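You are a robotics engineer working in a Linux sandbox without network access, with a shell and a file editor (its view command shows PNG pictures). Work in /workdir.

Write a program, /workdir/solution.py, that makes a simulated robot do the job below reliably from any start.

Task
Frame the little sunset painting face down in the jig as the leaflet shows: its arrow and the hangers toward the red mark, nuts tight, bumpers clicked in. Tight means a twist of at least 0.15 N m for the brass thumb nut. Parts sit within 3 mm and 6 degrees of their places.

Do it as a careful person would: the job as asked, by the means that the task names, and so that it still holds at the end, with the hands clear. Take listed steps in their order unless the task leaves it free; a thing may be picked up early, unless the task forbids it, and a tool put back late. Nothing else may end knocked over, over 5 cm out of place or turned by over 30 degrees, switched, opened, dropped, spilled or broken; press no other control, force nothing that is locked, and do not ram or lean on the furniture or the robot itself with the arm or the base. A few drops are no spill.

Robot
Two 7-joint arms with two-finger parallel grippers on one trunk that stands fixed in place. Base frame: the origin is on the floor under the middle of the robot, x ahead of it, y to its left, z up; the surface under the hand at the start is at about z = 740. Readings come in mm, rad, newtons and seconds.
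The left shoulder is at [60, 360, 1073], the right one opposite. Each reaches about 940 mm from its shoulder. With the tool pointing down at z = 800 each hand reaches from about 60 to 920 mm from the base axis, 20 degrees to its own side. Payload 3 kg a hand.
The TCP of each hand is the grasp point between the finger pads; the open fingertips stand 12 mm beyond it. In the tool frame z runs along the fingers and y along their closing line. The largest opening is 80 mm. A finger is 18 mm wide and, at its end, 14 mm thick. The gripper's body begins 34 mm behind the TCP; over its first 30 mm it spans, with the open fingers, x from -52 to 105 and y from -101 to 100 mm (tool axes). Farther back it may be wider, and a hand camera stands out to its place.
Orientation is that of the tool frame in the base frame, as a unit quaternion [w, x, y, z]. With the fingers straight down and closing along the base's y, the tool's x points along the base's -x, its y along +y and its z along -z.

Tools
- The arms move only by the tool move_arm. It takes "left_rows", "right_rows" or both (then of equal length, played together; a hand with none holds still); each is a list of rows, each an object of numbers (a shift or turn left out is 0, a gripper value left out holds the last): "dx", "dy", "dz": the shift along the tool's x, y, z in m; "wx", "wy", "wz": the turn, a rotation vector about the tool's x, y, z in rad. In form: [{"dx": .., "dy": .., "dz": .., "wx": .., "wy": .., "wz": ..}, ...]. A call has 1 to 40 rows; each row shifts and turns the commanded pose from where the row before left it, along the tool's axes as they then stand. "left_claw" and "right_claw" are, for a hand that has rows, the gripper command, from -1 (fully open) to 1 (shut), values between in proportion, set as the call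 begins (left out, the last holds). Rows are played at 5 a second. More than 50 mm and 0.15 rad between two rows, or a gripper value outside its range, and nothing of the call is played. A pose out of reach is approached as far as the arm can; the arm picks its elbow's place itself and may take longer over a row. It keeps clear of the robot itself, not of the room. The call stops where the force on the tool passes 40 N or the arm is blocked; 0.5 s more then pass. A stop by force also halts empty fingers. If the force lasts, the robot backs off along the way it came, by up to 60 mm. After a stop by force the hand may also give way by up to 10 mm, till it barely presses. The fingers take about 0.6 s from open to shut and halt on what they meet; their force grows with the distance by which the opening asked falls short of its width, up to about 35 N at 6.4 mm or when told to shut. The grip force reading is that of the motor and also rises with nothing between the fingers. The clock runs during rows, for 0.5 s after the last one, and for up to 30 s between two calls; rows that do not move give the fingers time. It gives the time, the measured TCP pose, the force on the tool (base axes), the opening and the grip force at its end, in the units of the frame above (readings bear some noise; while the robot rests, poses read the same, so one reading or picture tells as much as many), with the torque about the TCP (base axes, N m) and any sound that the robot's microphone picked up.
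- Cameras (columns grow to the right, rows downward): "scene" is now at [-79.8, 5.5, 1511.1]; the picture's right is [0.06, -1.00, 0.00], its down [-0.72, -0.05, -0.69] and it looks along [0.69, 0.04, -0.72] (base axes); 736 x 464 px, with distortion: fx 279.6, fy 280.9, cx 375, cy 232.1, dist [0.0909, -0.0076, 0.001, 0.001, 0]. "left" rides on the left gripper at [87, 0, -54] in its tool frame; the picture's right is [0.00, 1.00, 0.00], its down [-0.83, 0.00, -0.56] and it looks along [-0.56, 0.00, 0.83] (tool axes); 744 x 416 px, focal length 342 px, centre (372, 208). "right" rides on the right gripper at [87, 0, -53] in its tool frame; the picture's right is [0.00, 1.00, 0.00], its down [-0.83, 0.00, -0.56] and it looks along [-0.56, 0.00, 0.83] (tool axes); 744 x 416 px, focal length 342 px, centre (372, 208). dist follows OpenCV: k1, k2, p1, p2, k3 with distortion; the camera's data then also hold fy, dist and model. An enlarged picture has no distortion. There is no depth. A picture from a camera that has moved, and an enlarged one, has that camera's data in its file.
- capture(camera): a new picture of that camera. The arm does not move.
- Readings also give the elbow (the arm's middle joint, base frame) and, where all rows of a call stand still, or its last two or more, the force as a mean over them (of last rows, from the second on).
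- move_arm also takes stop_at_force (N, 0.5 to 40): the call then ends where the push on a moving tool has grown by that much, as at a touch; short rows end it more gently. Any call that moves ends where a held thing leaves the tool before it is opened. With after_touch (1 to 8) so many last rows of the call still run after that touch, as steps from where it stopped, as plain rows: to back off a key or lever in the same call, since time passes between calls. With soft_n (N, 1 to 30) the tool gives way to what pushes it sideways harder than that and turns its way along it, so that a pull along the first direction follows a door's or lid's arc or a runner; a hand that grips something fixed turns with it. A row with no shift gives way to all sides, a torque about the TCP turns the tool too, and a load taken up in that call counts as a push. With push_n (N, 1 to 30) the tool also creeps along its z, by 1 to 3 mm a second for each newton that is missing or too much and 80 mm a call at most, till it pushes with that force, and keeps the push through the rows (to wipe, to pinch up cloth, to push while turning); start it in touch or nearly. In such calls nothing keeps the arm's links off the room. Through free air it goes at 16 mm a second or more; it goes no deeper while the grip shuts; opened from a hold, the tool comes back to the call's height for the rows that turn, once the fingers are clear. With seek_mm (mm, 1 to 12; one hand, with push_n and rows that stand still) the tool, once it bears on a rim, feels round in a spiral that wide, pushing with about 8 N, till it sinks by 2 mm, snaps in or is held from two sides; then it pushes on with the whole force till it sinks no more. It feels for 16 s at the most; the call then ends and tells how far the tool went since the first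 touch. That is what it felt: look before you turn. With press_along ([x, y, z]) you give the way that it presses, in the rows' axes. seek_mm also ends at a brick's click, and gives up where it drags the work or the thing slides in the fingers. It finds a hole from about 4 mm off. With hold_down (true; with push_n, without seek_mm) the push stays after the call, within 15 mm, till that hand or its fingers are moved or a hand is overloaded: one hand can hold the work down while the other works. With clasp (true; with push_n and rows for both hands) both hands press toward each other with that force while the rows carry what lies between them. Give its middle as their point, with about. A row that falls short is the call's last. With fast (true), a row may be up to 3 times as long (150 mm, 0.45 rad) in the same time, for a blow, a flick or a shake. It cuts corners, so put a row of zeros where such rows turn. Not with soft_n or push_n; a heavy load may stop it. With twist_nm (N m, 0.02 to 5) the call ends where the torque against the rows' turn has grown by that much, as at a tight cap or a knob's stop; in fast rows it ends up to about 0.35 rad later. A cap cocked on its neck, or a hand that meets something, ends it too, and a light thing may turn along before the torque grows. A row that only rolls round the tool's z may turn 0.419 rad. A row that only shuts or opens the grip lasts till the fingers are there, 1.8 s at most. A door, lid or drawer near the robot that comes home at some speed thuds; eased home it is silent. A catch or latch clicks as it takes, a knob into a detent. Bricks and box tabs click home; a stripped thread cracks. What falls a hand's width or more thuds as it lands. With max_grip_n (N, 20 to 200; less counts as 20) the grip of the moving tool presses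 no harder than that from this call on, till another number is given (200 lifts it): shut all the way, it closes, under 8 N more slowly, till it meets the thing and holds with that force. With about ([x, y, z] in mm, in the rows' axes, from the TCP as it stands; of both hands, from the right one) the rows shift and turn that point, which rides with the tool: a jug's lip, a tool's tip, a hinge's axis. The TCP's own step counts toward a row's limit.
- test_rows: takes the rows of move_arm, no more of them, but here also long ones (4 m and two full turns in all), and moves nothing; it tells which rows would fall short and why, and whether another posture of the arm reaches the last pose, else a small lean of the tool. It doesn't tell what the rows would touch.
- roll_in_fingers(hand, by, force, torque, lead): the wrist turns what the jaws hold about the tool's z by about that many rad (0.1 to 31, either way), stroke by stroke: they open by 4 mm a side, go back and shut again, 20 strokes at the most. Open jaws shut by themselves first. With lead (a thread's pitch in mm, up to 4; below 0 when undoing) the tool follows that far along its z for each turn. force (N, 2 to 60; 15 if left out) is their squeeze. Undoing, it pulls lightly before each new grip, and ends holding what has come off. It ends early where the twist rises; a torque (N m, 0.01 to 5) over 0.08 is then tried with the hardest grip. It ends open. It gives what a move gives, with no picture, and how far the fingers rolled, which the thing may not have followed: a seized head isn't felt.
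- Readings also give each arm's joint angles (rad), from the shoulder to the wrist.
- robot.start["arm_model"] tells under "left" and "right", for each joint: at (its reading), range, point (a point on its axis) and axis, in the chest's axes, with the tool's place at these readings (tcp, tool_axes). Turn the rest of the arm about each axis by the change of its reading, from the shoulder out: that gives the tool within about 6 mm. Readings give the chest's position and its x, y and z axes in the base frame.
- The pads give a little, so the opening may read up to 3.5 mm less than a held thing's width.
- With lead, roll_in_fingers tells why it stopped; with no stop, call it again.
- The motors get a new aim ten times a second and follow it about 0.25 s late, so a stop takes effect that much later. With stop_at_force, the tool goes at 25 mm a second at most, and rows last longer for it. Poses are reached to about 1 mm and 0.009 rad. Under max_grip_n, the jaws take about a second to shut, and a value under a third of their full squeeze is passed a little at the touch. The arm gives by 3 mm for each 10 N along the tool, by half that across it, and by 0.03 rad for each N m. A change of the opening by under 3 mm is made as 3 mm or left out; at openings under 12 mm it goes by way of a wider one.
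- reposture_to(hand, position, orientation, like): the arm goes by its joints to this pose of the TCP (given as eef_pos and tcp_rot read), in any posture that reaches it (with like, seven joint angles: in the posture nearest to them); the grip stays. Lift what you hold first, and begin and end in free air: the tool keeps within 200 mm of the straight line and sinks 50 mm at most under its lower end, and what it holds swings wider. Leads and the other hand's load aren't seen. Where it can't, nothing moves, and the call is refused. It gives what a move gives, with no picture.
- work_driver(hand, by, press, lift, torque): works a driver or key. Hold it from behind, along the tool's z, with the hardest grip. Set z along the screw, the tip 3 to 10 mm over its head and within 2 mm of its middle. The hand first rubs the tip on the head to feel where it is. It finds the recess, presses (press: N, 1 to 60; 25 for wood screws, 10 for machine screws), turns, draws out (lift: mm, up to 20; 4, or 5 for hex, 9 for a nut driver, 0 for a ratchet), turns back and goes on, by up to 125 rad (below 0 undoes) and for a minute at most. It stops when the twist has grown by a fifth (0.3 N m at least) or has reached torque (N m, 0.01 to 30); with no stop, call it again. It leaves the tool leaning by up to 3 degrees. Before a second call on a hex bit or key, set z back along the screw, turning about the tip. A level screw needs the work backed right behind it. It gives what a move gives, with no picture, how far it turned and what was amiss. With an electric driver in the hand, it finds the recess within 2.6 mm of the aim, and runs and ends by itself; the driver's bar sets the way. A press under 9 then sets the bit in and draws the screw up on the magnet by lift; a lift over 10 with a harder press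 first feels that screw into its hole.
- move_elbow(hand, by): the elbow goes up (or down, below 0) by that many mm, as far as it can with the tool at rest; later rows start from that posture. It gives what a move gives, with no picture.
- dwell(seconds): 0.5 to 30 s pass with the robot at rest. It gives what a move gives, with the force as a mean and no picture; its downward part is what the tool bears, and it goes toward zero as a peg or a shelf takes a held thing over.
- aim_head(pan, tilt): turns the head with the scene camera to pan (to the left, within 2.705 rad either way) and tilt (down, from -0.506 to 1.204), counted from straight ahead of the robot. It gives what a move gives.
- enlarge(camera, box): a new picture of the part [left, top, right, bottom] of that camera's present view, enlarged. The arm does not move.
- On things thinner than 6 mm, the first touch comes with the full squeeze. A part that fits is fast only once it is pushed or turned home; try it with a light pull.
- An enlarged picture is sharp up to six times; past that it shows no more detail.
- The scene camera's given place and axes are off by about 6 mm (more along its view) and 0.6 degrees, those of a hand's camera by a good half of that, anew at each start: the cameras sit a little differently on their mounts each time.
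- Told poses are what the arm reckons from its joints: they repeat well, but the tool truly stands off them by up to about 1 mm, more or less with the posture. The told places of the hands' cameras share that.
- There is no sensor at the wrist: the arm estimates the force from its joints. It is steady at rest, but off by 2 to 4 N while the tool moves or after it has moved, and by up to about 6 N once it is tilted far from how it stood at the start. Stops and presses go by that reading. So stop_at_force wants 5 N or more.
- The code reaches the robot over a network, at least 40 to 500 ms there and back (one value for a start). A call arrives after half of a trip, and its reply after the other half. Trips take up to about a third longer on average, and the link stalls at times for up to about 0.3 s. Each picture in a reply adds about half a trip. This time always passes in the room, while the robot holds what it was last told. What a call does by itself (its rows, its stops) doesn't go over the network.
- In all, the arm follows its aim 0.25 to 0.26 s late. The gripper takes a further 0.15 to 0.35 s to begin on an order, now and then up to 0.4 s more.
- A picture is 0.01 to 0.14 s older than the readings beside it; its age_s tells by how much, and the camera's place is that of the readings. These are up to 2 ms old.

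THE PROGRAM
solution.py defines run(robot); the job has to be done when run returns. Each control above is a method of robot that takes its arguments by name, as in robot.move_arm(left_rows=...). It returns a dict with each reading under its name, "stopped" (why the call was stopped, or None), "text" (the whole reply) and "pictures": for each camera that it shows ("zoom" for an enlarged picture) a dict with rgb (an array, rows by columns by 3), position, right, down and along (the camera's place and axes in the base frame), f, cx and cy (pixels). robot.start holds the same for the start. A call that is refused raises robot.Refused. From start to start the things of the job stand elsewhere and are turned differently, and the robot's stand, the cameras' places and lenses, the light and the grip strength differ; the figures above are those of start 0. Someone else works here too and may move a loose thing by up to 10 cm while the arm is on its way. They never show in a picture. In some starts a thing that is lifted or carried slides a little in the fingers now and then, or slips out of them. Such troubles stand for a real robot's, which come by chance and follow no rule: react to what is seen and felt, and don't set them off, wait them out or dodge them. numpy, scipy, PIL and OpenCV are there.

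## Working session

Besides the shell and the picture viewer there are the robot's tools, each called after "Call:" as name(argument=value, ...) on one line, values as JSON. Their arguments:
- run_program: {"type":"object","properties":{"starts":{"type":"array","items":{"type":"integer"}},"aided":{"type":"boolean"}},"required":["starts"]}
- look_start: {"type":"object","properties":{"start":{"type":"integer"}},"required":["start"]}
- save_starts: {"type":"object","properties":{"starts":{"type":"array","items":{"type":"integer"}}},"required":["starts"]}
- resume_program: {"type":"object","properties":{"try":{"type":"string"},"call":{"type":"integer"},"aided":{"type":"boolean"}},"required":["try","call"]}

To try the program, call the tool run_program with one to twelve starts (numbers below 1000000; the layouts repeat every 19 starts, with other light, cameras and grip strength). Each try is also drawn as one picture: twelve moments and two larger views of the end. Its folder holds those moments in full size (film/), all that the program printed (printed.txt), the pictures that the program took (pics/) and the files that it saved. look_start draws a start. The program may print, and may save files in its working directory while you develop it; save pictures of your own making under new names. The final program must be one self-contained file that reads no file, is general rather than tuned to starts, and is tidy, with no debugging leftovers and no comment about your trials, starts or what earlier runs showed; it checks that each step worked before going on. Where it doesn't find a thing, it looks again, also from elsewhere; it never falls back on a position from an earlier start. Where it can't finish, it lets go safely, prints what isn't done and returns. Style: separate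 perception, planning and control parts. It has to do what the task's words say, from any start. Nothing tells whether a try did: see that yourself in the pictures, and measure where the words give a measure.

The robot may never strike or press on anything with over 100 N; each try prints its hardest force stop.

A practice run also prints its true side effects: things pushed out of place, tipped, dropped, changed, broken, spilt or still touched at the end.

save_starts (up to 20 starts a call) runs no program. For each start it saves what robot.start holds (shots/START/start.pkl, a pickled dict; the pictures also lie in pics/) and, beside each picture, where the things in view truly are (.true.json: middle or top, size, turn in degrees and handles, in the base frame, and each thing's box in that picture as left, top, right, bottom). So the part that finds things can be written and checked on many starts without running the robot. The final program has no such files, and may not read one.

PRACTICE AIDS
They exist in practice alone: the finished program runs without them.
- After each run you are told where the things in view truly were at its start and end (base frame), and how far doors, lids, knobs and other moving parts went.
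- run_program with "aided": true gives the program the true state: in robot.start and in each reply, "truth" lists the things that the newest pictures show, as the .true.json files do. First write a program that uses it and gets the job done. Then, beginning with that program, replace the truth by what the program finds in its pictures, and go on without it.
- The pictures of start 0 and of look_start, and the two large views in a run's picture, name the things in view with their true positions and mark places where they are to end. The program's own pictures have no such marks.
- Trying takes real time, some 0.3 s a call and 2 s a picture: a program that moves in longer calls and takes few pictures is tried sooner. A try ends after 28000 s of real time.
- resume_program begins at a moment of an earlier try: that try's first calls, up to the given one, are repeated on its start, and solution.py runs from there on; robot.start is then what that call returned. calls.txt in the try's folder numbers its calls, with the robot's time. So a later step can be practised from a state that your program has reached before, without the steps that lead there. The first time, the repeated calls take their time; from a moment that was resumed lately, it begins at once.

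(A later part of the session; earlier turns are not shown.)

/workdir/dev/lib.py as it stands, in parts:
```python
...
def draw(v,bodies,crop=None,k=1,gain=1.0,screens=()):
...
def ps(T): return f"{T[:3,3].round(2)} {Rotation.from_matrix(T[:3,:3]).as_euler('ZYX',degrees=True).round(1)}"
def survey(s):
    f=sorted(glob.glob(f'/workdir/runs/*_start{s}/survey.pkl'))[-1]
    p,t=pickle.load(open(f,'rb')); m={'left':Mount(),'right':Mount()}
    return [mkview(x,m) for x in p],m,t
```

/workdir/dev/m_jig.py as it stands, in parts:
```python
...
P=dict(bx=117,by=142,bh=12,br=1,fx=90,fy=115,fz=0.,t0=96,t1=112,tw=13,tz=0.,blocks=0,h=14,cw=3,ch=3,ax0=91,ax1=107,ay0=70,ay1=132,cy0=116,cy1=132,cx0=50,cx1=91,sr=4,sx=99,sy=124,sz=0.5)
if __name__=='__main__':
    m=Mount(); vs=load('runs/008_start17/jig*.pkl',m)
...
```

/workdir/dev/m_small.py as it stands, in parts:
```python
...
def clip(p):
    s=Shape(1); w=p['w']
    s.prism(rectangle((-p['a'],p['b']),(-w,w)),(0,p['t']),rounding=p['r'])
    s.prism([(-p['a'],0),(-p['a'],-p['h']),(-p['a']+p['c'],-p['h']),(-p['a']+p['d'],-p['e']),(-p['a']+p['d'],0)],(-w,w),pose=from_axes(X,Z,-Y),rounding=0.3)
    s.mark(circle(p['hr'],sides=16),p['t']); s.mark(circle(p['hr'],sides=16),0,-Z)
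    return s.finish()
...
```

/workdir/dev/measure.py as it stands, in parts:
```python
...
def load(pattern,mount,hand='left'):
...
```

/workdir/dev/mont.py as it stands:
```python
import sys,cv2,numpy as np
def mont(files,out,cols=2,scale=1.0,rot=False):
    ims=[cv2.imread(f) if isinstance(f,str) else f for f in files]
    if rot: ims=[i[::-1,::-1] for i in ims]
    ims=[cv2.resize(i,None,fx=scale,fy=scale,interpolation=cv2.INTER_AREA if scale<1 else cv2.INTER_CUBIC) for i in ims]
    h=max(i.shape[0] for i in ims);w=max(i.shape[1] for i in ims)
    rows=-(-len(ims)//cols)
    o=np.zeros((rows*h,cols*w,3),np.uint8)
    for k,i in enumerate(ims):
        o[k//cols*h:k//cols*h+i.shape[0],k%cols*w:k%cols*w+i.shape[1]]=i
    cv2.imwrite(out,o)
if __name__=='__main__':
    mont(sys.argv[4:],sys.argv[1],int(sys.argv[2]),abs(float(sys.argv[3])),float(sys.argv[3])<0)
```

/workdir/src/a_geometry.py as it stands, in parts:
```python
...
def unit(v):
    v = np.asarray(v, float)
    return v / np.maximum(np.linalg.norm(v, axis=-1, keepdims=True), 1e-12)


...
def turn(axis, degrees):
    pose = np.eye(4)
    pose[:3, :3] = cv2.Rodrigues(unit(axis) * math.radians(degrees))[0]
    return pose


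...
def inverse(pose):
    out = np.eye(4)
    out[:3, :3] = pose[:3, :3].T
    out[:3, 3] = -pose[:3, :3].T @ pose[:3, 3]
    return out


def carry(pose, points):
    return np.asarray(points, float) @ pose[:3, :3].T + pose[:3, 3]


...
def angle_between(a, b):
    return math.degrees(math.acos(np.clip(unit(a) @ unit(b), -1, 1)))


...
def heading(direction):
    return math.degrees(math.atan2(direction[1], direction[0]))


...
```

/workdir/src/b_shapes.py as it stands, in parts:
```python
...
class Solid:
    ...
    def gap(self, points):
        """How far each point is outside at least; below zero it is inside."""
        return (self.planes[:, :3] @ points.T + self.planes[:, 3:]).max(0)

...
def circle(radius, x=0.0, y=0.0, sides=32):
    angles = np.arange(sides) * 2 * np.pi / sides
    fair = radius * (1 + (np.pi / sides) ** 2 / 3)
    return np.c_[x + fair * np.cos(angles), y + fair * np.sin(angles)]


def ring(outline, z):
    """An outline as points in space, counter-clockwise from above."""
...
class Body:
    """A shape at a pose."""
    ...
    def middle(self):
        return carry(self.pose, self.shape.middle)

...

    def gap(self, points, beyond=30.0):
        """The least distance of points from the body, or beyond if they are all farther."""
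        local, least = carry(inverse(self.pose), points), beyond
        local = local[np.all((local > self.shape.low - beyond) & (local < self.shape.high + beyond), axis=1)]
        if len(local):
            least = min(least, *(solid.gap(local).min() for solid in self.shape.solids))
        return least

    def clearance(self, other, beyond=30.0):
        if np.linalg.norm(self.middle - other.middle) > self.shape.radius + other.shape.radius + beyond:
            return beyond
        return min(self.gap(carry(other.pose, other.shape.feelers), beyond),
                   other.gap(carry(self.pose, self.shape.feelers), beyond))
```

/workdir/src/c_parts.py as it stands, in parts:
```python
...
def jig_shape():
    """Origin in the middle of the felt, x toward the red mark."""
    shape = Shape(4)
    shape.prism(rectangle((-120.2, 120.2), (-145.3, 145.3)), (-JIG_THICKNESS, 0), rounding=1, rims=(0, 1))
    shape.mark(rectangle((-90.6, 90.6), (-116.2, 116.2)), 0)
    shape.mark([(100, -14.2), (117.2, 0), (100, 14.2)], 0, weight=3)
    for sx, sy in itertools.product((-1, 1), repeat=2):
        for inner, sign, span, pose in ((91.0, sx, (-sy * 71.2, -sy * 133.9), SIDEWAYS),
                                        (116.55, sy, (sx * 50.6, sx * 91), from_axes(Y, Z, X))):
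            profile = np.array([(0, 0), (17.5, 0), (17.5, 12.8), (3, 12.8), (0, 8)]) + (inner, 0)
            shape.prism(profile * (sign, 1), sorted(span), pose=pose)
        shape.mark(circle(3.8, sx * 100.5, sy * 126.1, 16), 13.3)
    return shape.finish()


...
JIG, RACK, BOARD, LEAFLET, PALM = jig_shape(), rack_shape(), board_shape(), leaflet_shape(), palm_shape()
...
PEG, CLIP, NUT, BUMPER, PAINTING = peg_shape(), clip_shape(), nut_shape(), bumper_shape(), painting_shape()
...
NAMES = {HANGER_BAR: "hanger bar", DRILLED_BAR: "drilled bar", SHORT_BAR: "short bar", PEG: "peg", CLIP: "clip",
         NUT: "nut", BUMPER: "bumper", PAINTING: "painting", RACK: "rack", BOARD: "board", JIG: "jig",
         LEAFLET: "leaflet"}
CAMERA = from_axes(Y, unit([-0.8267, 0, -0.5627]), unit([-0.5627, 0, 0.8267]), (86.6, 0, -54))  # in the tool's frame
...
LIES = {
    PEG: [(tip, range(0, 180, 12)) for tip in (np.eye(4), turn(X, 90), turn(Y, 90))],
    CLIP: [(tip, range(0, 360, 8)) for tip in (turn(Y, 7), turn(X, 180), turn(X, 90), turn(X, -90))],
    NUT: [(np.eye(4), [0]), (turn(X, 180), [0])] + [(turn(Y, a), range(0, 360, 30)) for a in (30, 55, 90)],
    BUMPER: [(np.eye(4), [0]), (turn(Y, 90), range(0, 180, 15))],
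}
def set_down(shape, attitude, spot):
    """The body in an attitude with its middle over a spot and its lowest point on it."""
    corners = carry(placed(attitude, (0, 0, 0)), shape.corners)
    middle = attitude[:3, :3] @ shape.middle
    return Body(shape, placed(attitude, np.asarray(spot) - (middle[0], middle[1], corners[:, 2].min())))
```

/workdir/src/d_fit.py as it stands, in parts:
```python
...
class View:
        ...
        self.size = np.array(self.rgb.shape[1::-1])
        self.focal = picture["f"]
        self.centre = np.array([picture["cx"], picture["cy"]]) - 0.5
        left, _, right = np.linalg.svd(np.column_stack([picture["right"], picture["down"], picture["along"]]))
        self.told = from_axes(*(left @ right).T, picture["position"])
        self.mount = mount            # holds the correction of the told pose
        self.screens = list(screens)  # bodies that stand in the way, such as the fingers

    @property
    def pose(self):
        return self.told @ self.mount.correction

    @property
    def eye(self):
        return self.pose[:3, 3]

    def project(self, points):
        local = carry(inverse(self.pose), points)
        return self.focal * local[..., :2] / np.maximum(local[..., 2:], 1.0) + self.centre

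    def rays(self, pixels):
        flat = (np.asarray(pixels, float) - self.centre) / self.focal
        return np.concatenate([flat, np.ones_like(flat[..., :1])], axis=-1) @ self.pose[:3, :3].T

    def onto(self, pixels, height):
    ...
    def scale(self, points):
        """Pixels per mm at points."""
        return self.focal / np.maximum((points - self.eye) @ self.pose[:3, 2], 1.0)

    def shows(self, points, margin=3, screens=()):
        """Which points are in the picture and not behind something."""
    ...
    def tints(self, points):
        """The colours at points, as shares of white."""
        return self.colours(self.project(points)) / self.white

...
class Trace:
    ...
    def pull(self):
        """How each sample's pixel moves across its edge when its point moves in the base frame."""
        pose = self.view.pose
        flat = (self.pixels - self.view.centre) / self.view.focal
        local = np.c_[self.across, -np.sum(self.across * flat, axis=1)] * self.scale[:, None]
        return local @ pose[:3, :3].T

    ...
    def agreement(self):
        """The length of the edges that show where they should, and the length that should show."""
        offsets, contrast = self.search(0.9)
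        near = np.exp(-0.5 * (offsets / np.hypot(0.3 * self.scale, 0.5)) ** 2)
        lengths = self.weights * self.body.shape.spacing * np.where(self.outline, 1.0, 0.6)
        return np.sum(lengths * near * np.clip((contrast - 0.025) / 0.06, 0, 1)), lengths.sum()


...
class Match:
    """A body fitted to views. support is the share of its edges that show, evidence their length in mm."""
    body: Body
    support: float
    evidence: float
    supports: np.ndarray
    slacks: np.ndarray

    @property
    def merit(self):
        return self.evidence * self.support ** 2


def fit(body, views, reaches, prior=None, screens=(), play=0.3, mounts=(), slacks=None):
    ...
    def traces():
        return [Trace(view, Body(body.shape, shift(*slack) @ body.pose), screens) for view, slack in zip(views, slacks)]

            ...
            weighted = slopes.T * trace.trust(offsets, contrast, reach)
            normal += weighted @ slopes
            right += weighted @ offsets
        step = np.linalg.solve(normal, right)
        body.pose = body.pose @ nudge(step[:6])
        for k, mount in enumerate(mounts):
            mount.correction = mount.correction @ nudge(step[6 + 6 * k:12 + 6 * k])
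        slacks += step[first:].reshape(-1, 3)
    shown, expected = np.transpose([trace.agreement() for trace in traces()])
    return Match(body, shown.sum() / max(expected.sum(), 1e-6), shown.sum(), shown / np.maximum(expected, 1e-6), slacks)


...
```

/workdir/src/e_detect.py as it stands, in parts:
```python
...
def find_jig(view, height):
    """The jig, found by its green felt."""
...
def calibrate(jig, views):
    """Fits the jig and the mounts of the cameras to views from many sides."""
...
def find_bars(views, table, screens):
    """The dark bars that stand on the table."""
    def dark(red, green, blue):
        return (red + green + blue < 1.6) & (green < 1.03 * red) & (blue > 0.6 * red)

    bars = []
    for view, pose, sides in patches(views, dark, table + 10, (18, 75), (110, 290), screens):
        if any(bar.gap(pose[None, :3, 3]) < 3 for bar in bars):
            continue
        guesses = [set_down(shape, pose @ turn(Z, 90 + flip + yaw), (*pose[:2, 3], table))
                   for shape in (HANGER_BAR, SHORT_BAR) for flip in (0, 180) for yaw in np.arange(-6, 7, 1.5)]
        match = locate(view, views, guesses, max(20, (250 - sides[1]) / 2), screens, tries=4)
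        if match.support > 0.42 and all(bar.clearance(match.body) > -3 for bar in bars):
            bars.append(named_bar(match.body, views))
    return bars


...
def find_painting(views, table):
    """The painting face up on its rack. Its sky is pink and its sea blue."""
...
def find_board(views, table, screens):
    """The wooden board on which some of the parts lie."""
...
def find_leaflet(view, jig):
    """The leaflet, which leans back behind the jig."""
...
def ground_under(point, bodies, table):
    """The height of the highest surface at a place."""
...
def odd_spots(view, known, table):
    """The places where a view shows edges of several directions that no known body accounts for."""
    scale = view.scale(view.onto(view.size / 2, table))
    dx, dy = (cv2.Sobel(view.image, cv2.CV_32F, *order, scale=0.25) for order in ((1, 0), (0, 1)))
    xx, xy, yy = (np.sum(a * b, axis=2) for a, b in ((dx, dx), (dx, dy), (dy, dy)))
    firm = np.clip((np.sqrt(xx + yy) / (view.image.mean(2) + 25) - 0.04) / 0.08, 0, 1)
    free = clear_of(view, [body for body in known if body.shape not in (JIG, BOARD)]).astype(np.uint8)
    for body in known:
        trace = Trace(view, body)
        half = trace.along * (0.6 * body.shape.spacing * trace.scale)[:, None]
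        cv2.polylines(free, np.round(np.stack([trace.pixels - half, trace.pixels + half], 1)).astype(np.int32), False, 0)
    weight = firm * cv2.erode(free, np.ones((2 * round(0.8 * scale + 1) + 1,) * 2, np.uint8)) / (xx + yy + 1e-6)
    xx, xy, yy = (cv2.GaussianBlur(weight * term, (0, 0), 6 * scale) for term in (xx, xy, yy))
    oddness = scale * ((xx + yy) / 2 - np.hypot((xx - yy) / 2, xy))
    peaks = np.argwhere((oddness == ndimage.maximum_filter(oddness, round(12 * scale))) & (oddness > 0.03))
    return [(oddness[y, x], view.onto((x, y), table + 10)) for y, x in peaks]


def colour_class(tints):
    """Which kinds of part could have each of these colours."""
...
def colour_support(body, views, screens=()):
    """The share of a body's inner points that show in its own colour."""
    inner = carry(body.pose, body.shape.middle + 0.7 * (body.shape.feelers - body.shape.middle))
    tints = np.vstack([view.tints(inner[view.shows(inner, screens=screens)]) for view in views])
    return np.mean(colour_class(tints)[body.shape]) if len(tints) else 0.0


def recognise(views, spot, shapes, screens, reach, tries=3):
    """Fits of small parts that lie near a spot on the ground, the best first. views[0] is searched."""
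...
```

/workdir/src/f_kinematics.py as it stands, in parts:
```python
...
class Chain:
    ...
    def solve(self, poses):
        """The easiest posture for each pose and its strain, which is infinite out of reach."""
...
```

View /workdir/pics/m.png

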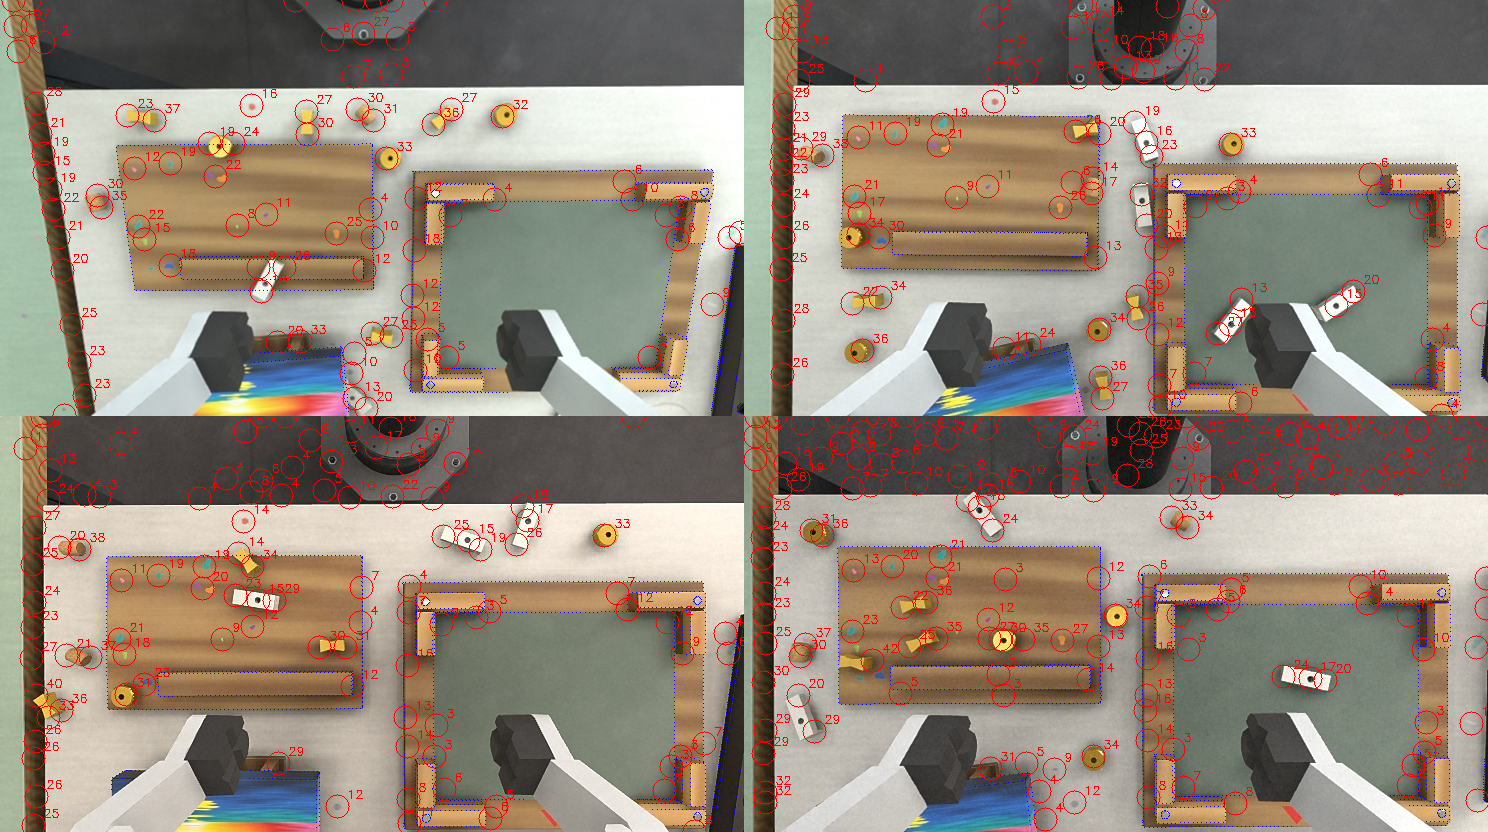

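```bash
cd /workdir; sed -i 's/(-JIG_THICKNESS, 0), rounding=1, rims=(0, 1))/(-JIG_THICKNESS, 0), rounding=1, rims=(0.1, 1))/' src/c_parts.py
cat >> src/e_detect.py <<'E'
def views_of(point, views, screens, most=4):
    """The views that show a place best, one for each camera position."""
    around = point + ring(circle(16, sides=8), 6)
    ranked = []
    for view in views:
        share = np.mean(view.shows(around, screens=screens))
        if share > 0.3:
            ranked.append((share ** 2 * view.scale(point) * unit(view.eye - point)[2], view))
    chosen = []
    for _, view in sorted(ranked, key=lambda pair: -pair[0]):
        if all(np.linalg.norm(view.eye - other.eye) > 20 for other in chosen):
            chosen.append(view)
    return chosen[:most]


def find_small(views, known, table, wanted=lambda spot: True):
    """The fits of the small parts that the views show beside the known bodies, the best first."""
    spots = sorted((pair for view in views for pair in odd_spots(view, known, table)), key=lambda pair: -pair[0])
    matches, tried = [], []
    for _, spot in spots:
        if not wanted(spot) or any(np.linalg.norm(spot - other) < 9 for other in tried):
            continue
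        tried.append(spot)
        if any(match.body.gap(spot[None]) < 4 for match in matches if match.support > 0.6):
            continue
        spot = np.r_[spot[:2], ground_under(spot, [b for b in known if b.shape in (JIG, BOARD)], table)]
        screens = [body for body in known if body.shape not in (JIG, BOARD, LEAFLET)]
        chosen = views_of(spot, views, screens)
        if chosen:
            around = spot + np.vstack([ring(circle(radius, sides=12), 8) for radius in (3, 6, 9)])
            classes = colour_class(chosen[0].tints(around))
            shapes = [shape for shape in LIES if classes[shape].mean() > 0.15]
            matches += [match for match in recognise(chosen, spot, shapes, screens, 17)[:1] if match.support > 0.25]
    kept = []
    for match in sorted(matches, key=lambda match: -match.merit):
        if all(match.body.clearance(other.body) > -2.5 for other in kept):
            kept.append(match)
    return kept


E
sed -i 's/(oddness > 0.03))/(oddness > 0.11))/' src/e_detect.py
cat > dev/t_small.py <<'E'
exec(open('/workdir/dev/lib.py').read())
import os
SH={v:k for k,v in NAMES.items()}
TN={'yellow bow-tie peg':PEG,'white canvas clip':CLIP,'brass thumb nut':NUT,'cork bumper':BUMPER}
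def large(s,fresh=False):
    vs,m,tr=survey(s); wide=[v for v in vs if v.p['box'] is None]; f=f'/tmp/known{s}.pkl'
    if os.path.exists(f) and not fresh:
        c,k=pickle.load(open(f,'rb'))
        for x,y in zip(m.values(),c): x.correction=y
        known=[Body(SH[n],p) for n,p in k]
    else:
        r=calibrate(find_jig(wide[0],752),wide); jig=r.body; table=jig.pose[2,3]-12
        top=[v for v in wide if v.p['tag'][:3] in('nea','far')]
        P=find_painting(top,table); B=find_board(top,table,[jig,P]); L,ls=find_leaflet(wide[1],jig); bars=find_bars(top+wide[:1],table,[jig,P])
        print(s,'jig',ps(jig.pose),round(r.support,2),'P',P and ps(P.pose),'B',B and ps(inverse(jig.pose)@B.pose),'L',ps(inverse(jig.pose)@L.pose),round(ls,2),[NAMES[b.shape][0] for b in bars])
        known=[jig,P,B,L]+bars
        pickle.dump(([m[k].correction for k in m],[(NAMES[b.shape],b.pose) for b in known]),open(f,'wb'))
    for v in vs: v.screens=[Body(v.screens[0].shape,v.pose@inverse(CAMERA))]
    return vs,known,tr
if __name__=='__main__':
  ims=[]
  for s in map(int,sys.argv[2:]):
    vs,known,tr=large(s); jig=known[0]; table=jig.pose[2,3]-12
    known.append(set_down(RACK,turn(Z,heading(known[1].pose[:3,0])),(*known[1].pose[:2,3],table)))
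    use=[v for v in vs if v.p['tag'][:3] in('nea','far') and (v.p['box'] is None)==(sys.argv[1]=='wide')]
    t=time.time(); ms=find_small(use,known,table,lambda p:-230<p[0]-jig.pose[0,3]<250 and -540<p[1]-jig.pose[1,3]<400); print('start',s,round(time.time()-t,1))
    tr=[x for x in tr if x['name'] in TN]; good=[];other=[]
    for mt in ms:
        b=mt.body; near=[x for x in tr if np.linalg.norm(np.array(x['centre'])-b.middle)<6 and TN[x['name']] is b.shape]
        tilt=angle_between(b.pose[:3,2],Z); txt=f'{NAMES[b.shape][0]}{mt.support:.2f}/{mt.merit:.0f}'
        if near and abs((tilt if b.shape is CLIP else min(tilt,180-tilt))-(near[0]['tilt'] if b.shape is CLIP else min(near[0]['tilt'],180-near[0]['tilt'])))<15: tr.remove(near[0]); good.append(txt)
        else:
            other.append(txt+f'@{b.middle.round()}t{tilt:.0f}'); v=views_of(b.middle-(0,0,6),use,[])[0]; im=draw(v,[b],(b.middle,70,70),k=2 if v.p['box'] else 4); cv2.putText(im,f'{s} '+txt,(2,12),0,.45,(0,0,255)); ims.append(im)
    print('  good',*good); print('  other',*other); print('  missed',[(x['name'][-4:],x['centre'],x['tilt']) for x in tr])
  if ims: mont(ims[:50],'/workdir/pics/m.png',10,1)
E
rm /tmp/known*; python3 dev/t_small.py wide 0 1 2 3;  python3 dev/t_small.py zoom 0 1 2 3
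```

```text
0 jig [675.06 204.48 751.82] [-0. -0.  0.] 0.71 P [798.23 -96.31 786.87] [  4.4  -0.  180. ] B [ -71.93 -310.1   -11.55] [-0.  0. -0.] L [250.97 -44.34 -12.84] [  4.8 -60.   -0.1] 0.52 ['s', 'h', 's', 'd', 'd']
start 0 30.8
  good c0.71/239 p0.78/195 c0.67/169 p0.77/154 c0.69/143 c0.69/138 p0.74/135 p0.86/135 b0.80/129 n0.74/89 n0.66/77 n0.72/64 n0.71/63
  other c0.69/134@[807.  -3. 743.]t10 b0.80/115@[501.  12. 746.]t91 c0.55/93@[860.  91. 743.]t7 c0.52/88@[858.  92. 747.]t173 c0.48/82@[ 609. -319.  744.]t106 c0.73/75@[475. -95. 742.]t72 c0.44/64@[ 627. -231.  754.]t88 c0.54/60@[478. 407. 748.]t71 c0.43/59@[633.  25. 754.]t90 c0.45/50@[865.  87. 744.]t7 c0.39/43@[ 716. -318.  747.]t104 c0.40/30@[838. 228. 742.]t9 c0.35/29@[ 734. -318.  747.]t106 b0.46/28@[591.  79. 758.]t81 b0.46/27@[757. 333. 759.]t92 c0.33/26@[691. 351. 744.]t74 c0.42/24@[523. -98. 748.]t94 c0.44/24@[674. 468. 742.]t19 c0.38/23@[ 910. -318.  748.]t105 c0.36/22@[ 816. -318.  747.]t105 c0.38/22@[ 560. -318.  746.]t104 c0.36/21@[ 535. -318.  744.]t104 b0.42/21@[671.  11. 752.]t91 b0.45/20@[ 653. -168.  766.]t82 c0.37/19@[ 518. -318.  746.]t104 c0.35/18@[476. 166. 748.]t81 b0.40/14@[ 651. -171.  752.]t74 b0.34/11@[694.  68. 759.]t82 b0.34/11@[617.  78. 770.]t80 b0.42/11@[ 537. -224.  753.]t96 b0.35/10@[574. 284. 759.]t89 c0.34/9@[872. 547. 740.]t14 b0.32/9@[617. -23. 755.]t100 b0.39/8@[ 544. -186.  756.]t95 c0.27/8@[749. -21. 749.]t83 b0.31/8@[ 624. -223.  754.]t90 b0.33/8@[ 654. -104.  761.]t101 b0.28/6@[ 623. -223.  755.]t90 b0.35/6@[ 555. -133.  755.]t92 b0.27/6@[677.  66. 760.]t84 b0.27/6@[619.  62. 759.]t91
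  missed []
1 jig [575.51 104.99 751.8 ] [ 0. -0. -0.] 0.75 P [ 701.11 -192.09  787.29] [ 12.8  -0.  180. ] B [ -92.56 -323.7   -11.7 ] [-0.3  0.  -0. ] L [262.89 -76.85 -13.73] [ -6. -60.   0.] 0.63 ['h', 's', 'd']
start 1 24.7
  good c0.77/385 c0.74/296 p0.89/294 p0.86/277 c0.73/254 c0.71/252 p0.83/210 p0.82/180 n0.69/120 n0.69/113 n0.74/97
  other c0.74/296@[587. 131. 755.]t7 c0.71/252@[604.  33. 755.]t7 b0.88/99@[ 446. -375.  747.]t90 b0.69/96@[478. -99. 754.]t91 n0.64/93@[ 526. -328.  753.]t4 c0.54/85@[429. -49. 743.]t7 c0.53/68@[ 408. -195.  746.]t75 c0.42/37@[528. 409. 746.]t148 c0.37/36@[540. 292. 744.]t93 b0.47/30@[ 550. -102.  754.]t93 c0.35/28@[629. 249. 756.]t75 c0.42/28@[ 402. -237.  752.]t17 c0.41/27@[378. 283. 747.]t70 c0.31/25@[ 579. -314.  746.]t176 b0.43/23@[659. -21. 761.]t83 c0.29/21@[ 577. -417.  747.]t104 c0.28/19@[ 622. -416.  748.]t104 b0.39/17@[ 498. -136.  756.]t100 b0.40/16@[ 504. -336.  754.]t94 b0.38/16@[475. 182. 758.]t102 b0.38/15@[517. -22. 773.]t81 c0.26/14@[ 618. -124.  744.]t177 c0.30/12@[ 421. -417.  746.]t104 b0.37/12@[532. -21. 761.]t9 b0.32/9@[574. -31. 758.]t84 b0.32/4@[ 425. -285.  757.]t77 b0.27/4@[629. -35. 760.]t2 b0.29/3@[ 417. -334.  755.]t85 b0.28/3@[ 446. -249.  755.]t92
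  missed []
2 jig [675.01 104.32 752.6 ] [ 0. -0.  0.] 0.78 P [ 791.46 -208.76  788.17] [  -0.5   -0.  -180. ] B [ -71.91 -309.98  -11.4 ] [-0.  0. -0.] L [227.14  91.83 -13.59] [  2.8 -60.   -0.1] 0.62 ['h', 'd', 's', 's']
start 2 23.7
  good c0.80/302 p0.87/296 c0.78/282 c0.76/247 p0.83/244 p0.84/199 p0.78/112 n0.66/102 n0.72/94 c0.64/93 n0.78/84
  other b0.85/179@[ 627. -360.  747.]t91 b0.85/89@[ 520. -365.  747.]t92 c0.48/61@[509.  12. 742.]t7 c0.54/59@[477. 295. 748.]t70 n0.65/54@[ 782. -325.  745.]t0 c0.39/54@[637. -80. 749.]t89 c0.54/49@[478.  94. 750.]t71 b0.53/44@[618. -20. 758.]t84 b0.51/37@[775. 229. 772.]t93 b0.54/35@[574. -21. 771.]t86 b0.52/34@[775.  28. 761.]t89 b0.49/29@[574. 184. 770.]t86 b0.48/27@[575.  28. 760.]t85 b0.45/27@[616. 233. 759.]t88 b0.46/26@[592. 233. 758.]t90 c0.44/26@[477. 334. 746.]t70 b0.46/26@[656. -99. 756.]t94 b0.45/26@[ 619. -115.  753.]t94 b0.44/24@[731. 230. 759.]t92 c0.40/24@[ 563. -336.  754.]t93 b0.44/23@[591. -21. 760.]t82 b0.43/23@[670. -89. 755.]t93 c0.32/23@[ 681. -176.  747.]t91 b0.41/19@[ 625. -323.  754.]t93 c0.30/18@[711. 269. 746.]t88 b0.40/18@[631. -33. 759.]t98 c0.29/17@[672. 256. 755.]t17 b0.40/17@[ 625. -323.  754.]t92 c0.32/16@[ 735. -132.  745.]t25 b0.38/15@[617. -22. 771.]t81 c0.30/13@[ 781. -124.  747.]t99 b0.37/11@[ 650. -274.  755.]t99 b0.43/11@[ 545. -270.  753.]t97 b0.33/10@[694. -31. 758.]t83 b0.42/10@[ 538. -324.  755.]t82 b0.33/8@[787.  44. 757.]t94 b0.30/8@[678. -34. 760.]t82 b0.37/7@[ 502. -409.  745.]t91 b0.35/6@[ 551. -235.  756.]t88 b0.32/6@[ 586. -179.  757.]t8 b0.34/6@[ 537. -241.  754.]t99
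  missed []
3 jig [524.71 104.78 752.42] [ 0.  -0.1 -0. ] 0.76 P [ 656.98 -223.23  788.19] [  6.7  -0.  180. ] B [ -71.78 -309.93  -11.54] [-0.   0.1  0. ] L [261.6  -43.06 -12.14] [  9.4 -60.    0.1] 0.56 ['d', 'h', 's', 's']
start 3 34.2
  good c0.78/363 c0.80/241 c0.74/232 c0.73/228 p0.79/213 p0.83/185 p0.76/142 n0.73/137 n0.63/86 n0.62/86
  other c0.74/231@[586.  75. 756.]t6 c0.71/197@[502. 110. 756.]t6 c0.71/197@[502. 110. 756.]t6 c0.71/197@[502. 110. 756.]t6 b0.80/153@[ 479. -368.  747.]t90 c0.58/149@[ 538. -368.  744.]t7 c0.57/146@[ 546. -365.  744.]t7 b0.85/132@[353.  -3. 747.]t90 n0.62/82@[ 467. -169.  753.]t4 n0.75/80@[ 365. -351.  746.]t7 c0.50/65@[ 350. -191.  743.]t6 c0.50/63@[ 351. -190.  743.]t7 c0.47/58@[504. 118. 757.]t5 c0.42/54@[487. -74. 750.]t88 c0.43/54@[596. -46. 745.]t86 c0.51/51@[ 342. -197.  744.]t7 c0.41/47@[410. -74. 755.]t88 c0.40/44@[413. -74. 755.]t88 c0.39/43@[546. -47. 757.]t85 c0.40/39@[ 449. -336.  754.]t94 c0.50/34@[ 380. -216.  757.]t77 c0.35/33@[582. 249. 757.]t74 c0.37/32@[327. 268. 747.]t70 b0.49/32@[440. -20. 761.]t83 b0.48/32@[468. -20. 759.]t85 c0.35/31@[545. -47. 757.]t86 b0.49/30@[628. -22. 773.]t82 c0.52/29@[597. 370. 745.]t14 c0.37/25@[ 412. -331.  754.]t85 b0.48/25@[690. -76. 748.]t90 b0.44/22@[423. 184. 760.]t90 b0.42/22@[440. 230. 759.]t99 b0.47/22@[694. -80. 748.]t93 b0.41/20@[506. -98. 756.]t99 c0.34/17@[618. 383. 745.]t87 c0.27/16@[ 415. -417.  747.]t102 c0.30/14@[481. 295. 746.]t87 b0.35/13@[ 553. -408.  747.]t94 b0.36/12@[483. -20. 760.]t82 b0.38/11@[640.   1. 760.]t9 b0.43/11@[ 673. -408.  746.]t89 b0.42/11@[ 673. -408.  746.]t89 b0.32/8@[ 473. -323.  756.]t6 b0.39/8@[ 732. -408.  746.]t90 b0.29/7@[ 476. -107.  754.]t93 b0.35/6@[ 349. -409.  745.]t81 b0.27/6@[526. -32. 760.]t94 b0.28/6@[ 467. -186.  758.]t82 b0.35/5@[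 732. -407.  747.]t98 b0.31/4@[ 387. -321.  756.]t90 b0.26/3@[ 410. -236.  758.]t81
  missed [(' peg', [692.0, -77.0, 746.0], 0)]
start 0 43.4
  good c0.84/392 c0.81/232 c0.79/226 p0.80/205 p0.82/187 c0.68/174 p0.80/171 b0.83/144 p0.87/141 n0.73/90 n0.73/69 n0.64/67 n0.65/48
  other c0.83/375@[661. -87. 756.]t1 b0.81/116@[501.  12. 747.]t90 c0.58/104@[809.  -0. 747.]t172 c0.47/86@[657. -84. 762.]t179 c0.58/78@[845. 224. 748.]t172 c0.45/75@[656. -83. 762.]t179 c0.47/67@[858.  92. 747.]t173 c0.47/60@[858.  92. 743.]t7 c0.49/59@[838. 228. 743.]t7 c0.68/56@[476. -91. 744.]t71 c0.41/46@[795.  79. 759.]t86 c0.42/43@[867.  85. 744.]t6 c0.40/41@[795. 329. 759.]t86 b0.51/39@[775.  77. 760.]t87 b0.49/35@[757. 331. 767.]t91 b0.47/30@[671.  11. 747.]t90 b0.46/28@[775.  76. 760.]t88 c0.31/26@[745.  90. 772.]t102 b0.48/25@[573.  76. 770.]t91 b0.44/24@[591.  79. 758.]t81 b0.44/24@[775. 283. 758.]t91 c0.31/22@[ 624. -318.  747.]t103 c0.30/22@[ 600. -318.  747.]t103 c0.31/21@[ 797. -318.  747.]t104 b0.42/21@[592. 331. 767.]t88 b0.42/20@[656.   1. 755.]t92 c0.28/20@[ 659. -318.  747.]t103 c0.29/17@[ 676. -319.  746.]t74 b0.38/14@[774. 282. 770.]t89 c0.33/14@[841. 403. 745.]t4 c0.30/13@[ 535. -318.  746.]t102 c0.30/13@[ 906. -318.  748.]t105 b0.40/12@[574. 284. 770.]t85 b0.35/12@[615. 330. 771.]t86 b0.34/11@[774. 330. 771.]t89 b0.34/11@[734. 330. 771.]t96 c0.28/10@[ 517. -318.  747.]t102 b0.35/10@[ 648. -171.  755.]t83 b0.35/7@[575. 129. 773.]t90 b0.27/5@[618.  63. 758.]t84 c0.31/5@[862. 546. 746.]t89 b0.26/5@[617.  78. 771.]t80 b0.26/5@[ 623. -221.  753.]t91 c0.32/5@[722. 473. 742.]t21 b0.29/4@[ 537. -223.  753.]t94 b0.25/2@[ 537. -188.  753.]t92 b0.25/2@[ 548. -124.  755.]t94
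  missed []
start 1 40.3
  good c0.84/438 c0.83/402 c0.81/391 p0.92/321 c0.77/293 p0.85/267 p0.84/218 p0.86/209 n0.74/143 n0.75/106 n0.66/102
  other c0.81/390@[587. 131. 755.]t7 c0.81/389@[587. 131. 755.]t7 p0.82/146@[671. -89. 746.]t2 b0.76/130@[478. -99. 755.]t90 b0.89/102@[ 446. -375.  746.]t90 n0.62/86@[ 526. -328.  753.]t5 c0.57/65@[ 410. -229.  756.]t75 c0.44/52@[426. -50. 743.]t7 c0.34/36@[645.  -4. 760.]t164 b0.52/35@[476. -23. 769.]t95 b0.47/31@[676. -20. 761.]t82 c0.46/31@[ 379. -200.  749.]t70 c0.44/30@[556. 333. 743.]t26 b0.48/29@[493. 231. 768.]t90 b0.76/27@[ 654. -246.  748.]t87 b0.45/27@[676. -20. 761.]t82 c0.38/26@[456. 228. 758.]t82 b0.47/25@[677.  29. 760.]t92 c0.31/25@[ 515. -418.  746.]t100 c0.37/25@[ 402. -174.  751.]t92 b0.43/23@[659. -21. 760.]t92 b0.43/23@[517. 233. 758.]t88 b0.43/22@[ 551. -103.  746.]t100 b0.43/22@[491. -20. 760.]t81 b0.40/19@[659. 233. 758.]t87 b0.43/18@[476.  23. 774.]t84 b0.41/18@[ 536. -112.  756.]t97 b0.39/18@[474. 185. 759.]t89 c0.28/17@[ 539. -344.  756.]t86 b0.40/16@[476. 231. 771.]t95 b0.37/14@[617. 229. 758.]t81 c0.30/14@[529. 413. 743.]t8 c0.26/13@[ 529. -344.  755.]t84 b0.36/12@[689. 241. 747.]t93 b0.34/10@[677. 230. 772.]t103 b0.33/9@[ 500. -336.  753.]t88 b0.33/9@[ 500. -336.  753.]t89 b0.32/8@[678. 183. 771.]t90 b0.31/7@[ 535. -284.  756.]t97 b0.28/6@[517. -22. 771.]t81 b0.28/6@[517. 228. 772.]t82 b0.26/5@[630. 228. 773.]t85 b0.25/5@[574. -33. 760.]t84 b0.30/4@[ 417. -336.  752.]t102 b0.25/4@[636. -37. 774.]t8 b0.26/3@[ 430. -253.  753.]t96
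  missed []
start 2 45.1
  good c0.84/340 c0.82/319 p0.87/305 p0.82/239 p0.84/200 c0.65/151 p0.83/142 c0.73/139 n0.66/100 n0.71/93 n0.75/73
  other p0.82/239@[ 615. -110.  755.]t1 b0.86/184@[ 627. -360.  747.]t91 n0.66/100@[ 664. -309.  753.]t4 b0.88/99@[ 520. -365.  747.]t91 c0.47/72@[795. -21. 760.]t86 c0.51/72@[510.  12. 742.]t8 n0.70/71@[ 782. -325.  745.]t4 c0.49/61@[912.  33. 746.]t104 c0.47/61@[831. -58. 743.]t4 b0.56/40@[575. 233. 760.]t90 c0.43/40@[801. 238. 747.]t94 c0.33/37@[763.   8. 759.]t92 b0.50/37@[775. -22. 759.]t87 c0.37/37@[ 685. -172.  751.]t89 b0.50/34@[774. 182. 761.]t87 b0.53/32@[574. -21. 771.]t84 b0.50/31@[593. 231. 768.]t90 b0.50/29@[576.  26. 767.]t91 b0.47/28@[775. 229. 773.]t94 b0.46/27@[591. -20. 761.]t83 b0.45/25@[616. 233. 759.]t88 b0.45/25@[759. -21. 760.]t92 c0.33/25@[ 642. -336.  756.]t93 b0.58/23@[ 732. -166.  748.]t93 c0.40/23@[ 477. -202.  745.]t109 b0.45/23@[575. 184. 771.]t85 b0.43/21@[656. -99. 756.]t94 b0.42/21@[671. -89. 747.]t97 c0.28/20@[794. 234. 760.]t86 b0.41/20@[757. 232. 760.]t93 c0.31/18@[726. 440. 744.]t79 b0.39/18@[735. 230. 771.]t93 b0.39/17@[615. 230. 771.]t89 c0.33/16@[ 780. -125.  745.]t93 c0.51/16@[798. 520. 746.]t94 c0.26/15@[ 630. -418.  746.]t100 c0.26/14@[ 724. -417.  749.]t81 b0.38/13@[ 656. -270.  757.]t98 b0.35/12@[717. 228. 760.]t81 b0.35/12@[735. -22. 770.]t97 b0.61/11@[ 731. -250.  748.]t83 b0.33/10@[633. -20. 760.]t84 b0.31/9@[678. -33. 761.]t86 b0.32/9@[617. -21. 770.]t81 b0.33/7@[ 654. -202.  766.]t96 b0.30/7@[ 671. -184.  761.]t88 b0.29/6@[ 586. -177.  756.]t90 b0.33/5@[ 538. -323.  754.]t84 b0.31/5@[ 492. -409.  747.]t86 b0.28/3@[ 857. -408.  746.]t89
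  missed []
start 3 57.4
  good c0.86/489 c0.83/330 c0.79/303 p0.83/244 p0.85/200 p0.80/166 c0.65/148 n0.69/117 n0.60/77 n0.57/67
  other c0.83/330@[586.  75. 756.]t7 c0.79/283@[502. 110. 756.]t6 c0.79/280@[502. 110. 756.]t6 c0.79/280@[502. 110. 756.]t6 c0.68/222@[ 540. -367.  743.]t6 b0.87/196@[ 479. -368.  747.]t90 p0.80/165@[ 468. -246.  754.]t1 c0.60/154@[ 548. -363.  744.]t6 b0.88/145@[353.  -3. 747.]t90 c0.53/88@[504. 118. 757.]t6 n0.78/85@[ 365. -351.  745.]t4 c0.50/79@[ 351. -190.  748.]t173 c0.51/78@[501. 104. 756.]t7 c0.59/76@[ 340. -198.  745.]t6 n0.61/71@[445. -65. 745.]t5 n0.57/67@[ 467. -169.  753.]t4 b0.52/36@[626. -20. 762.]t83 c0.43/36@[ 410. -336.  755.]t94 c0.40/30@[ 446. -330.  755.]t86 b0.47/28@[442. 231. 768.]t90 b0.45/25@[440. -20. 760.]t83 c0.36/25@[610. 292. 749.]t82 b0.45/24@[468. -20. 761.]t83 b0.44/23@[637. -34. 747.]t98 b0.43/23@[521. -88. 747.]t97 c0.28/22@[601. -41. 759.]t91 c0.28/21@[ 530. -167.  748.]t93 b0.42/21@[440. -22. 761.]t95 c0.35/20@[419. 300. 745.]t95 b0.45/20@[691. -75. 748.]t89 b0.42/20@[505. -98. 756.]t95 b0.42/20@[505. -98. 756.]t95 b0.40/19@[607. 232. 760.]t91 b0.43/19@[425. 230. 773.]t94 c0.30/19@[482. -75. 748.]t89 c0.27/18@[552. -44. 748.]t86 b0.39/18@[483. -19. 760.]t86 b0.40/18@[566. 228. 759.]t82 b0.40/18@[505. -98. 756.]t97 c0.35/16@[688. 122. 747.]t84 b0.37/15@[468. 231. 759.]t93 b0.38/14@[425.  26. 769.]t90 c0.41/14@[602. 376. 744.]t14 b0.36/13@[581. -20. 760.]t85 c0.27/13@[412. -75. 748.]t88 c0.29/13@[481. 296. 747.]t79 b0.61/12@[ 602. -271.  746.]t83 b0.34/12@[610. 229. 772.]t89 b0.34/12@[ 521. -321.  748.]t87 b0.44/11@[ 731. -408.  746.]t90 c0.31/11@[766. 272. 748.]t93 b0.37/10@[624.  29. 760.]t99 b0.32/10@[423. 184. 760.]t90 b0.32/10@[ 512. -408.  746.]t89 b0.31/8@[ 520. -196.  755.]t91 b0.33/8@[640. 238. 761.]t5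 b0.30/7@[467. 228. 772.]t82 b0.29/7@[ 560. -408.  746.]t87 b0.29/7@[462. -36. 749.]t86 b0.29/7@[601. -20. 759.]t93 b0.29/7@[625.  12. 760.]t89 b0.28/6@[467. -22. 772.]t82 b0.35/6@[ 350. -409.  745.]t85 b0.34/6@[ 317. -408.  747.]t86 b0.26/5@[426.   1. 760.]t90 b0.27/5@[ 482. -122.  755.]t96 b0.27/5@[524. -33. 760.]t84 c0.34/5@[707. 271. 742.]t6 b0.28/4@[626. 184. 772.]t88 b0.30/4@[ 387. -240.  754.]t100 b0.26/4@[627. 184. 772.]t88 b0.29/3@[ 388. -322.  754.]t79 b0.30/3@[ 366. -409.  747.]t7
  missed [(' peg', [692.0, -77.0, 746.0], 0)]
```

View /workdir/pics/m.png

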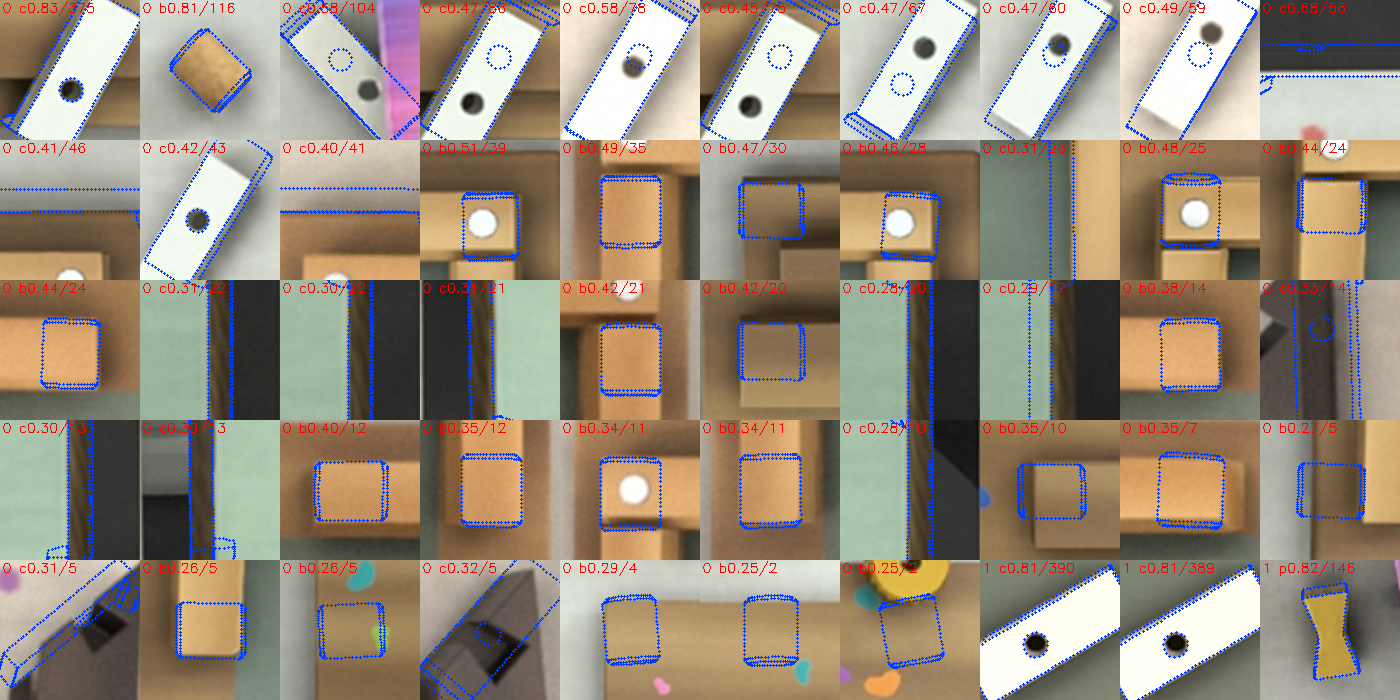

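```bash
cd /workdir; python3 - <<'E'
s=open('/workdir/src/e_detect.py').read()
s=s.replace('''    inner = carry(body.pose, body.shape.middle + 0.7 * (body.shape.feelers - body.shape.middle))
''','''    inner = body.inner
''')
s=s.replace('''            matches += [match for match in recognise(chosen, spot, shapes, screens, 17)[:1] if match.support > 0.25]
''','''            found = recognise(chosen, spot, shapes, screens, 17)[:1]
            matches += [match for match in found if match.support > 0.4 and match.balance > 0.45
                        and not any(match.body.overlaps(body) for body in known)]
''')
s=s.replace("if all(match.body.clearance(other.body) > -2.5 for other in kept):","if not any(match.body.overlaps(other.body) for other in kept):")
s=s.replace("if match.support > 0.42 and all(bar.clearance(match.body) > -3 for bar in bars):","if match.support > 0.42 and not any(bar.overlaps(match.body) for bar in bars):")
open('/workdir/src/e_detect.py','w').write(s)
s=open('/workdir/src/b_shapes.py').read()
s=s.replace('''    def gap(self, points, beyond=30.0):''','''    @property
    def inner(self):
        """Points well inside the body."""
        return carry(self.pose, self.shape.middle + 0.7 * (self.shape.feelers - self.shape.middle))

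    def overlaps(self, other):
        return min(other.gap(self.inner), self.gap(other.inner)) < -0.7

    def gap(self, points, beyond=30.0):''')
open('/workdir/src/b_shapes.py','w').write(s)
s=open('/workdir/src/d_fit.py').read()
s=s.replace('''        """The length of the edges that show where they should, and the length that should show."""''','''        """The length of the edges that show where they should, and of those that should show,
        each spread over the directions across them."""''')
s=s.replace('''        return np.sum(lengths * near * np.clip((contrast - 0.025) / 0.06, 0, 1)), lengths.sum()
''','''        across = unit(self.pull()) @ self.view.level.T
        shown = lengths * near * np.clip((contrast - 0.025) / 0.06, 0, 1)
        return [(unit(across).T * weights) @ unit(across) for weights in (shown, lengths)]
''')
s=s.replace('''        across = unit(self.pull()) @ self.view.level.T
''','''        across = unit(self.pull()[:, :2])
''').replace("[(unit(across).T * weights) @ unit(across) for","[(across.T * weights) @ across for")
s=s.replace('''    shown, expected = np.transpose([trace.agreement() for trace in traces()])
    return Match(body, shown.sum() / max(expected.sum(), 1e-6), shown.sum(), shown / np.maximum(expected, 1e-6), slacks)
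''','''    tallies = np.array([trace.agreement() for trace in traces()]) + 1e-6 * np.eye(2) * [[[[0]], [[1]]]]
    shown, expected = np.trace(tallies, axis1=2, axis2=3).T
    shares = np.linalg.eigvals(np.linalg.solve(*tallies.sum(0)[::-1])).real
    return Match(body, shown.sum() / expected.sum(), shown.sum(), shares.min() / max(shares.max(), 1e-6),
                 shown / expected, slacks)
''')
s=s.replace("    evidence: float\n","    evidence: float\n    balance: float\n")
open('/workdir/src/d_fit.py','w').write(s)
s=open('/workdir/dev/t_small.py').read()
s=s.replace("""f'{NAMES[b.shape][0]}{mt.support:.2f}/{mt.merit:.0f}'""","""f'{NAMES[b.shape][0]}{mt.support*100:.0f}/{mt.balance*100:.0f}/{mt.merit:.0f}'""")
s=s.replace("tr.remove(near[0]); good.append(txt)","tr.remove(near[0]); good.append((mt.support,txt))").replace("print('  good',*good)","print('  good',len(good),*[x[1] for x in sorted(good)[:3]])")
s=s.replace("other.append(txt+f'@{b.middle.round()}t{tilt:.0f}')","other.append(txt)").replace("; print('start',s,round(time.time()-t,1))","; print('start',s,round(time.time()-t,1),end='')")
s=s.replace("print('  good',len(good),*[x[1] for x in sorted(good)[:3]]); print('  other',*other); print('  missed',","print('  good',len(good),*[x[1] for x in sorted(good)[:3]],'| other',*other,'| missed',")
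s=s.replace("f'{s} '+txt","f'{s} '+txt+f' t{tilt:.0f}'")
open('/workdir/dev/t_small.py','w').write(s)
E
python3 dev/t_small.py wide 0 1 2 3; cat > /tmp/t.py <<'E'
exec(open('/workdir/dev/t_small.py').read().split("if __name__")[0])
vs,known,tr=large(3); use=[v for v in vs if v.p['tag'][:3] in('nea','far') and v.p['box'] is None]
p=np.array([692,-77,746.]); ims=[]
for v in views_of(p-(0,0,6),use,known[1:2]): print(v.p['tag'],v.white,v.tints(np.array([p+(0,0,6)]))); ims.append(draw(v,[],(p,70,70),k=3))
vs,known,tr=large(1); use=[v for v in vs if v.p['tag'][:3] in('nea','far') and v.p['box'] is None]
for v in use[1:3]: ims.append(draw(v,known,((562,366,750),70,70),k=.6))
a=cv2.imread('/workdir/pics/m.png'); mont(ims,'/tmp/a.png',10,1); cv2.imwrite('/workdir/pics/m.png',np.vstack([a,cv2.imread('/tmp/a.png')]))
E
python3 /tmp/t.py
```

```text
start 0 33.3  good 13 n66/89/77 c67/91/169 c69/79/143 | other b80/86/115 b45/86/20 | missed []
start 1 27.5  good 10 n69/96/113 n69/91/120 c73/79/254 | other b88/92/99 b69/78/96 n64/89/93 b47/83/30 b40/81/16 | missed [('clip', [603.0, 33.0, 755.0], 7)]
start 2 26.2  good 11 c64/96/93 n66/94/102 n72/92/94 | other b85/95/179 b85/86/89 n65/94/54 b51/66/37 b43/53/23 b41/86/19 b42/56/10 | missed []
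start 3 38.7  good 10 n62/91/86 n63/89/86 c73/83/228 | other b80/96/153 b85/95/132 n75/96/80 c41/46/47 b49/54/30 b48/95/25 b43/66/11 | missed [(' peg', [692.0, -77.0, 746.0], 0)]
far-180 [201.78 196.81 187.74] [[1.08 0.92 0.47]]
far-420 [221.4  216.58 206.51] [[1.12 0.95 0.43]]
far60 [218.17 222.39 217.72] [[1.02 0.85 0.37]]
```

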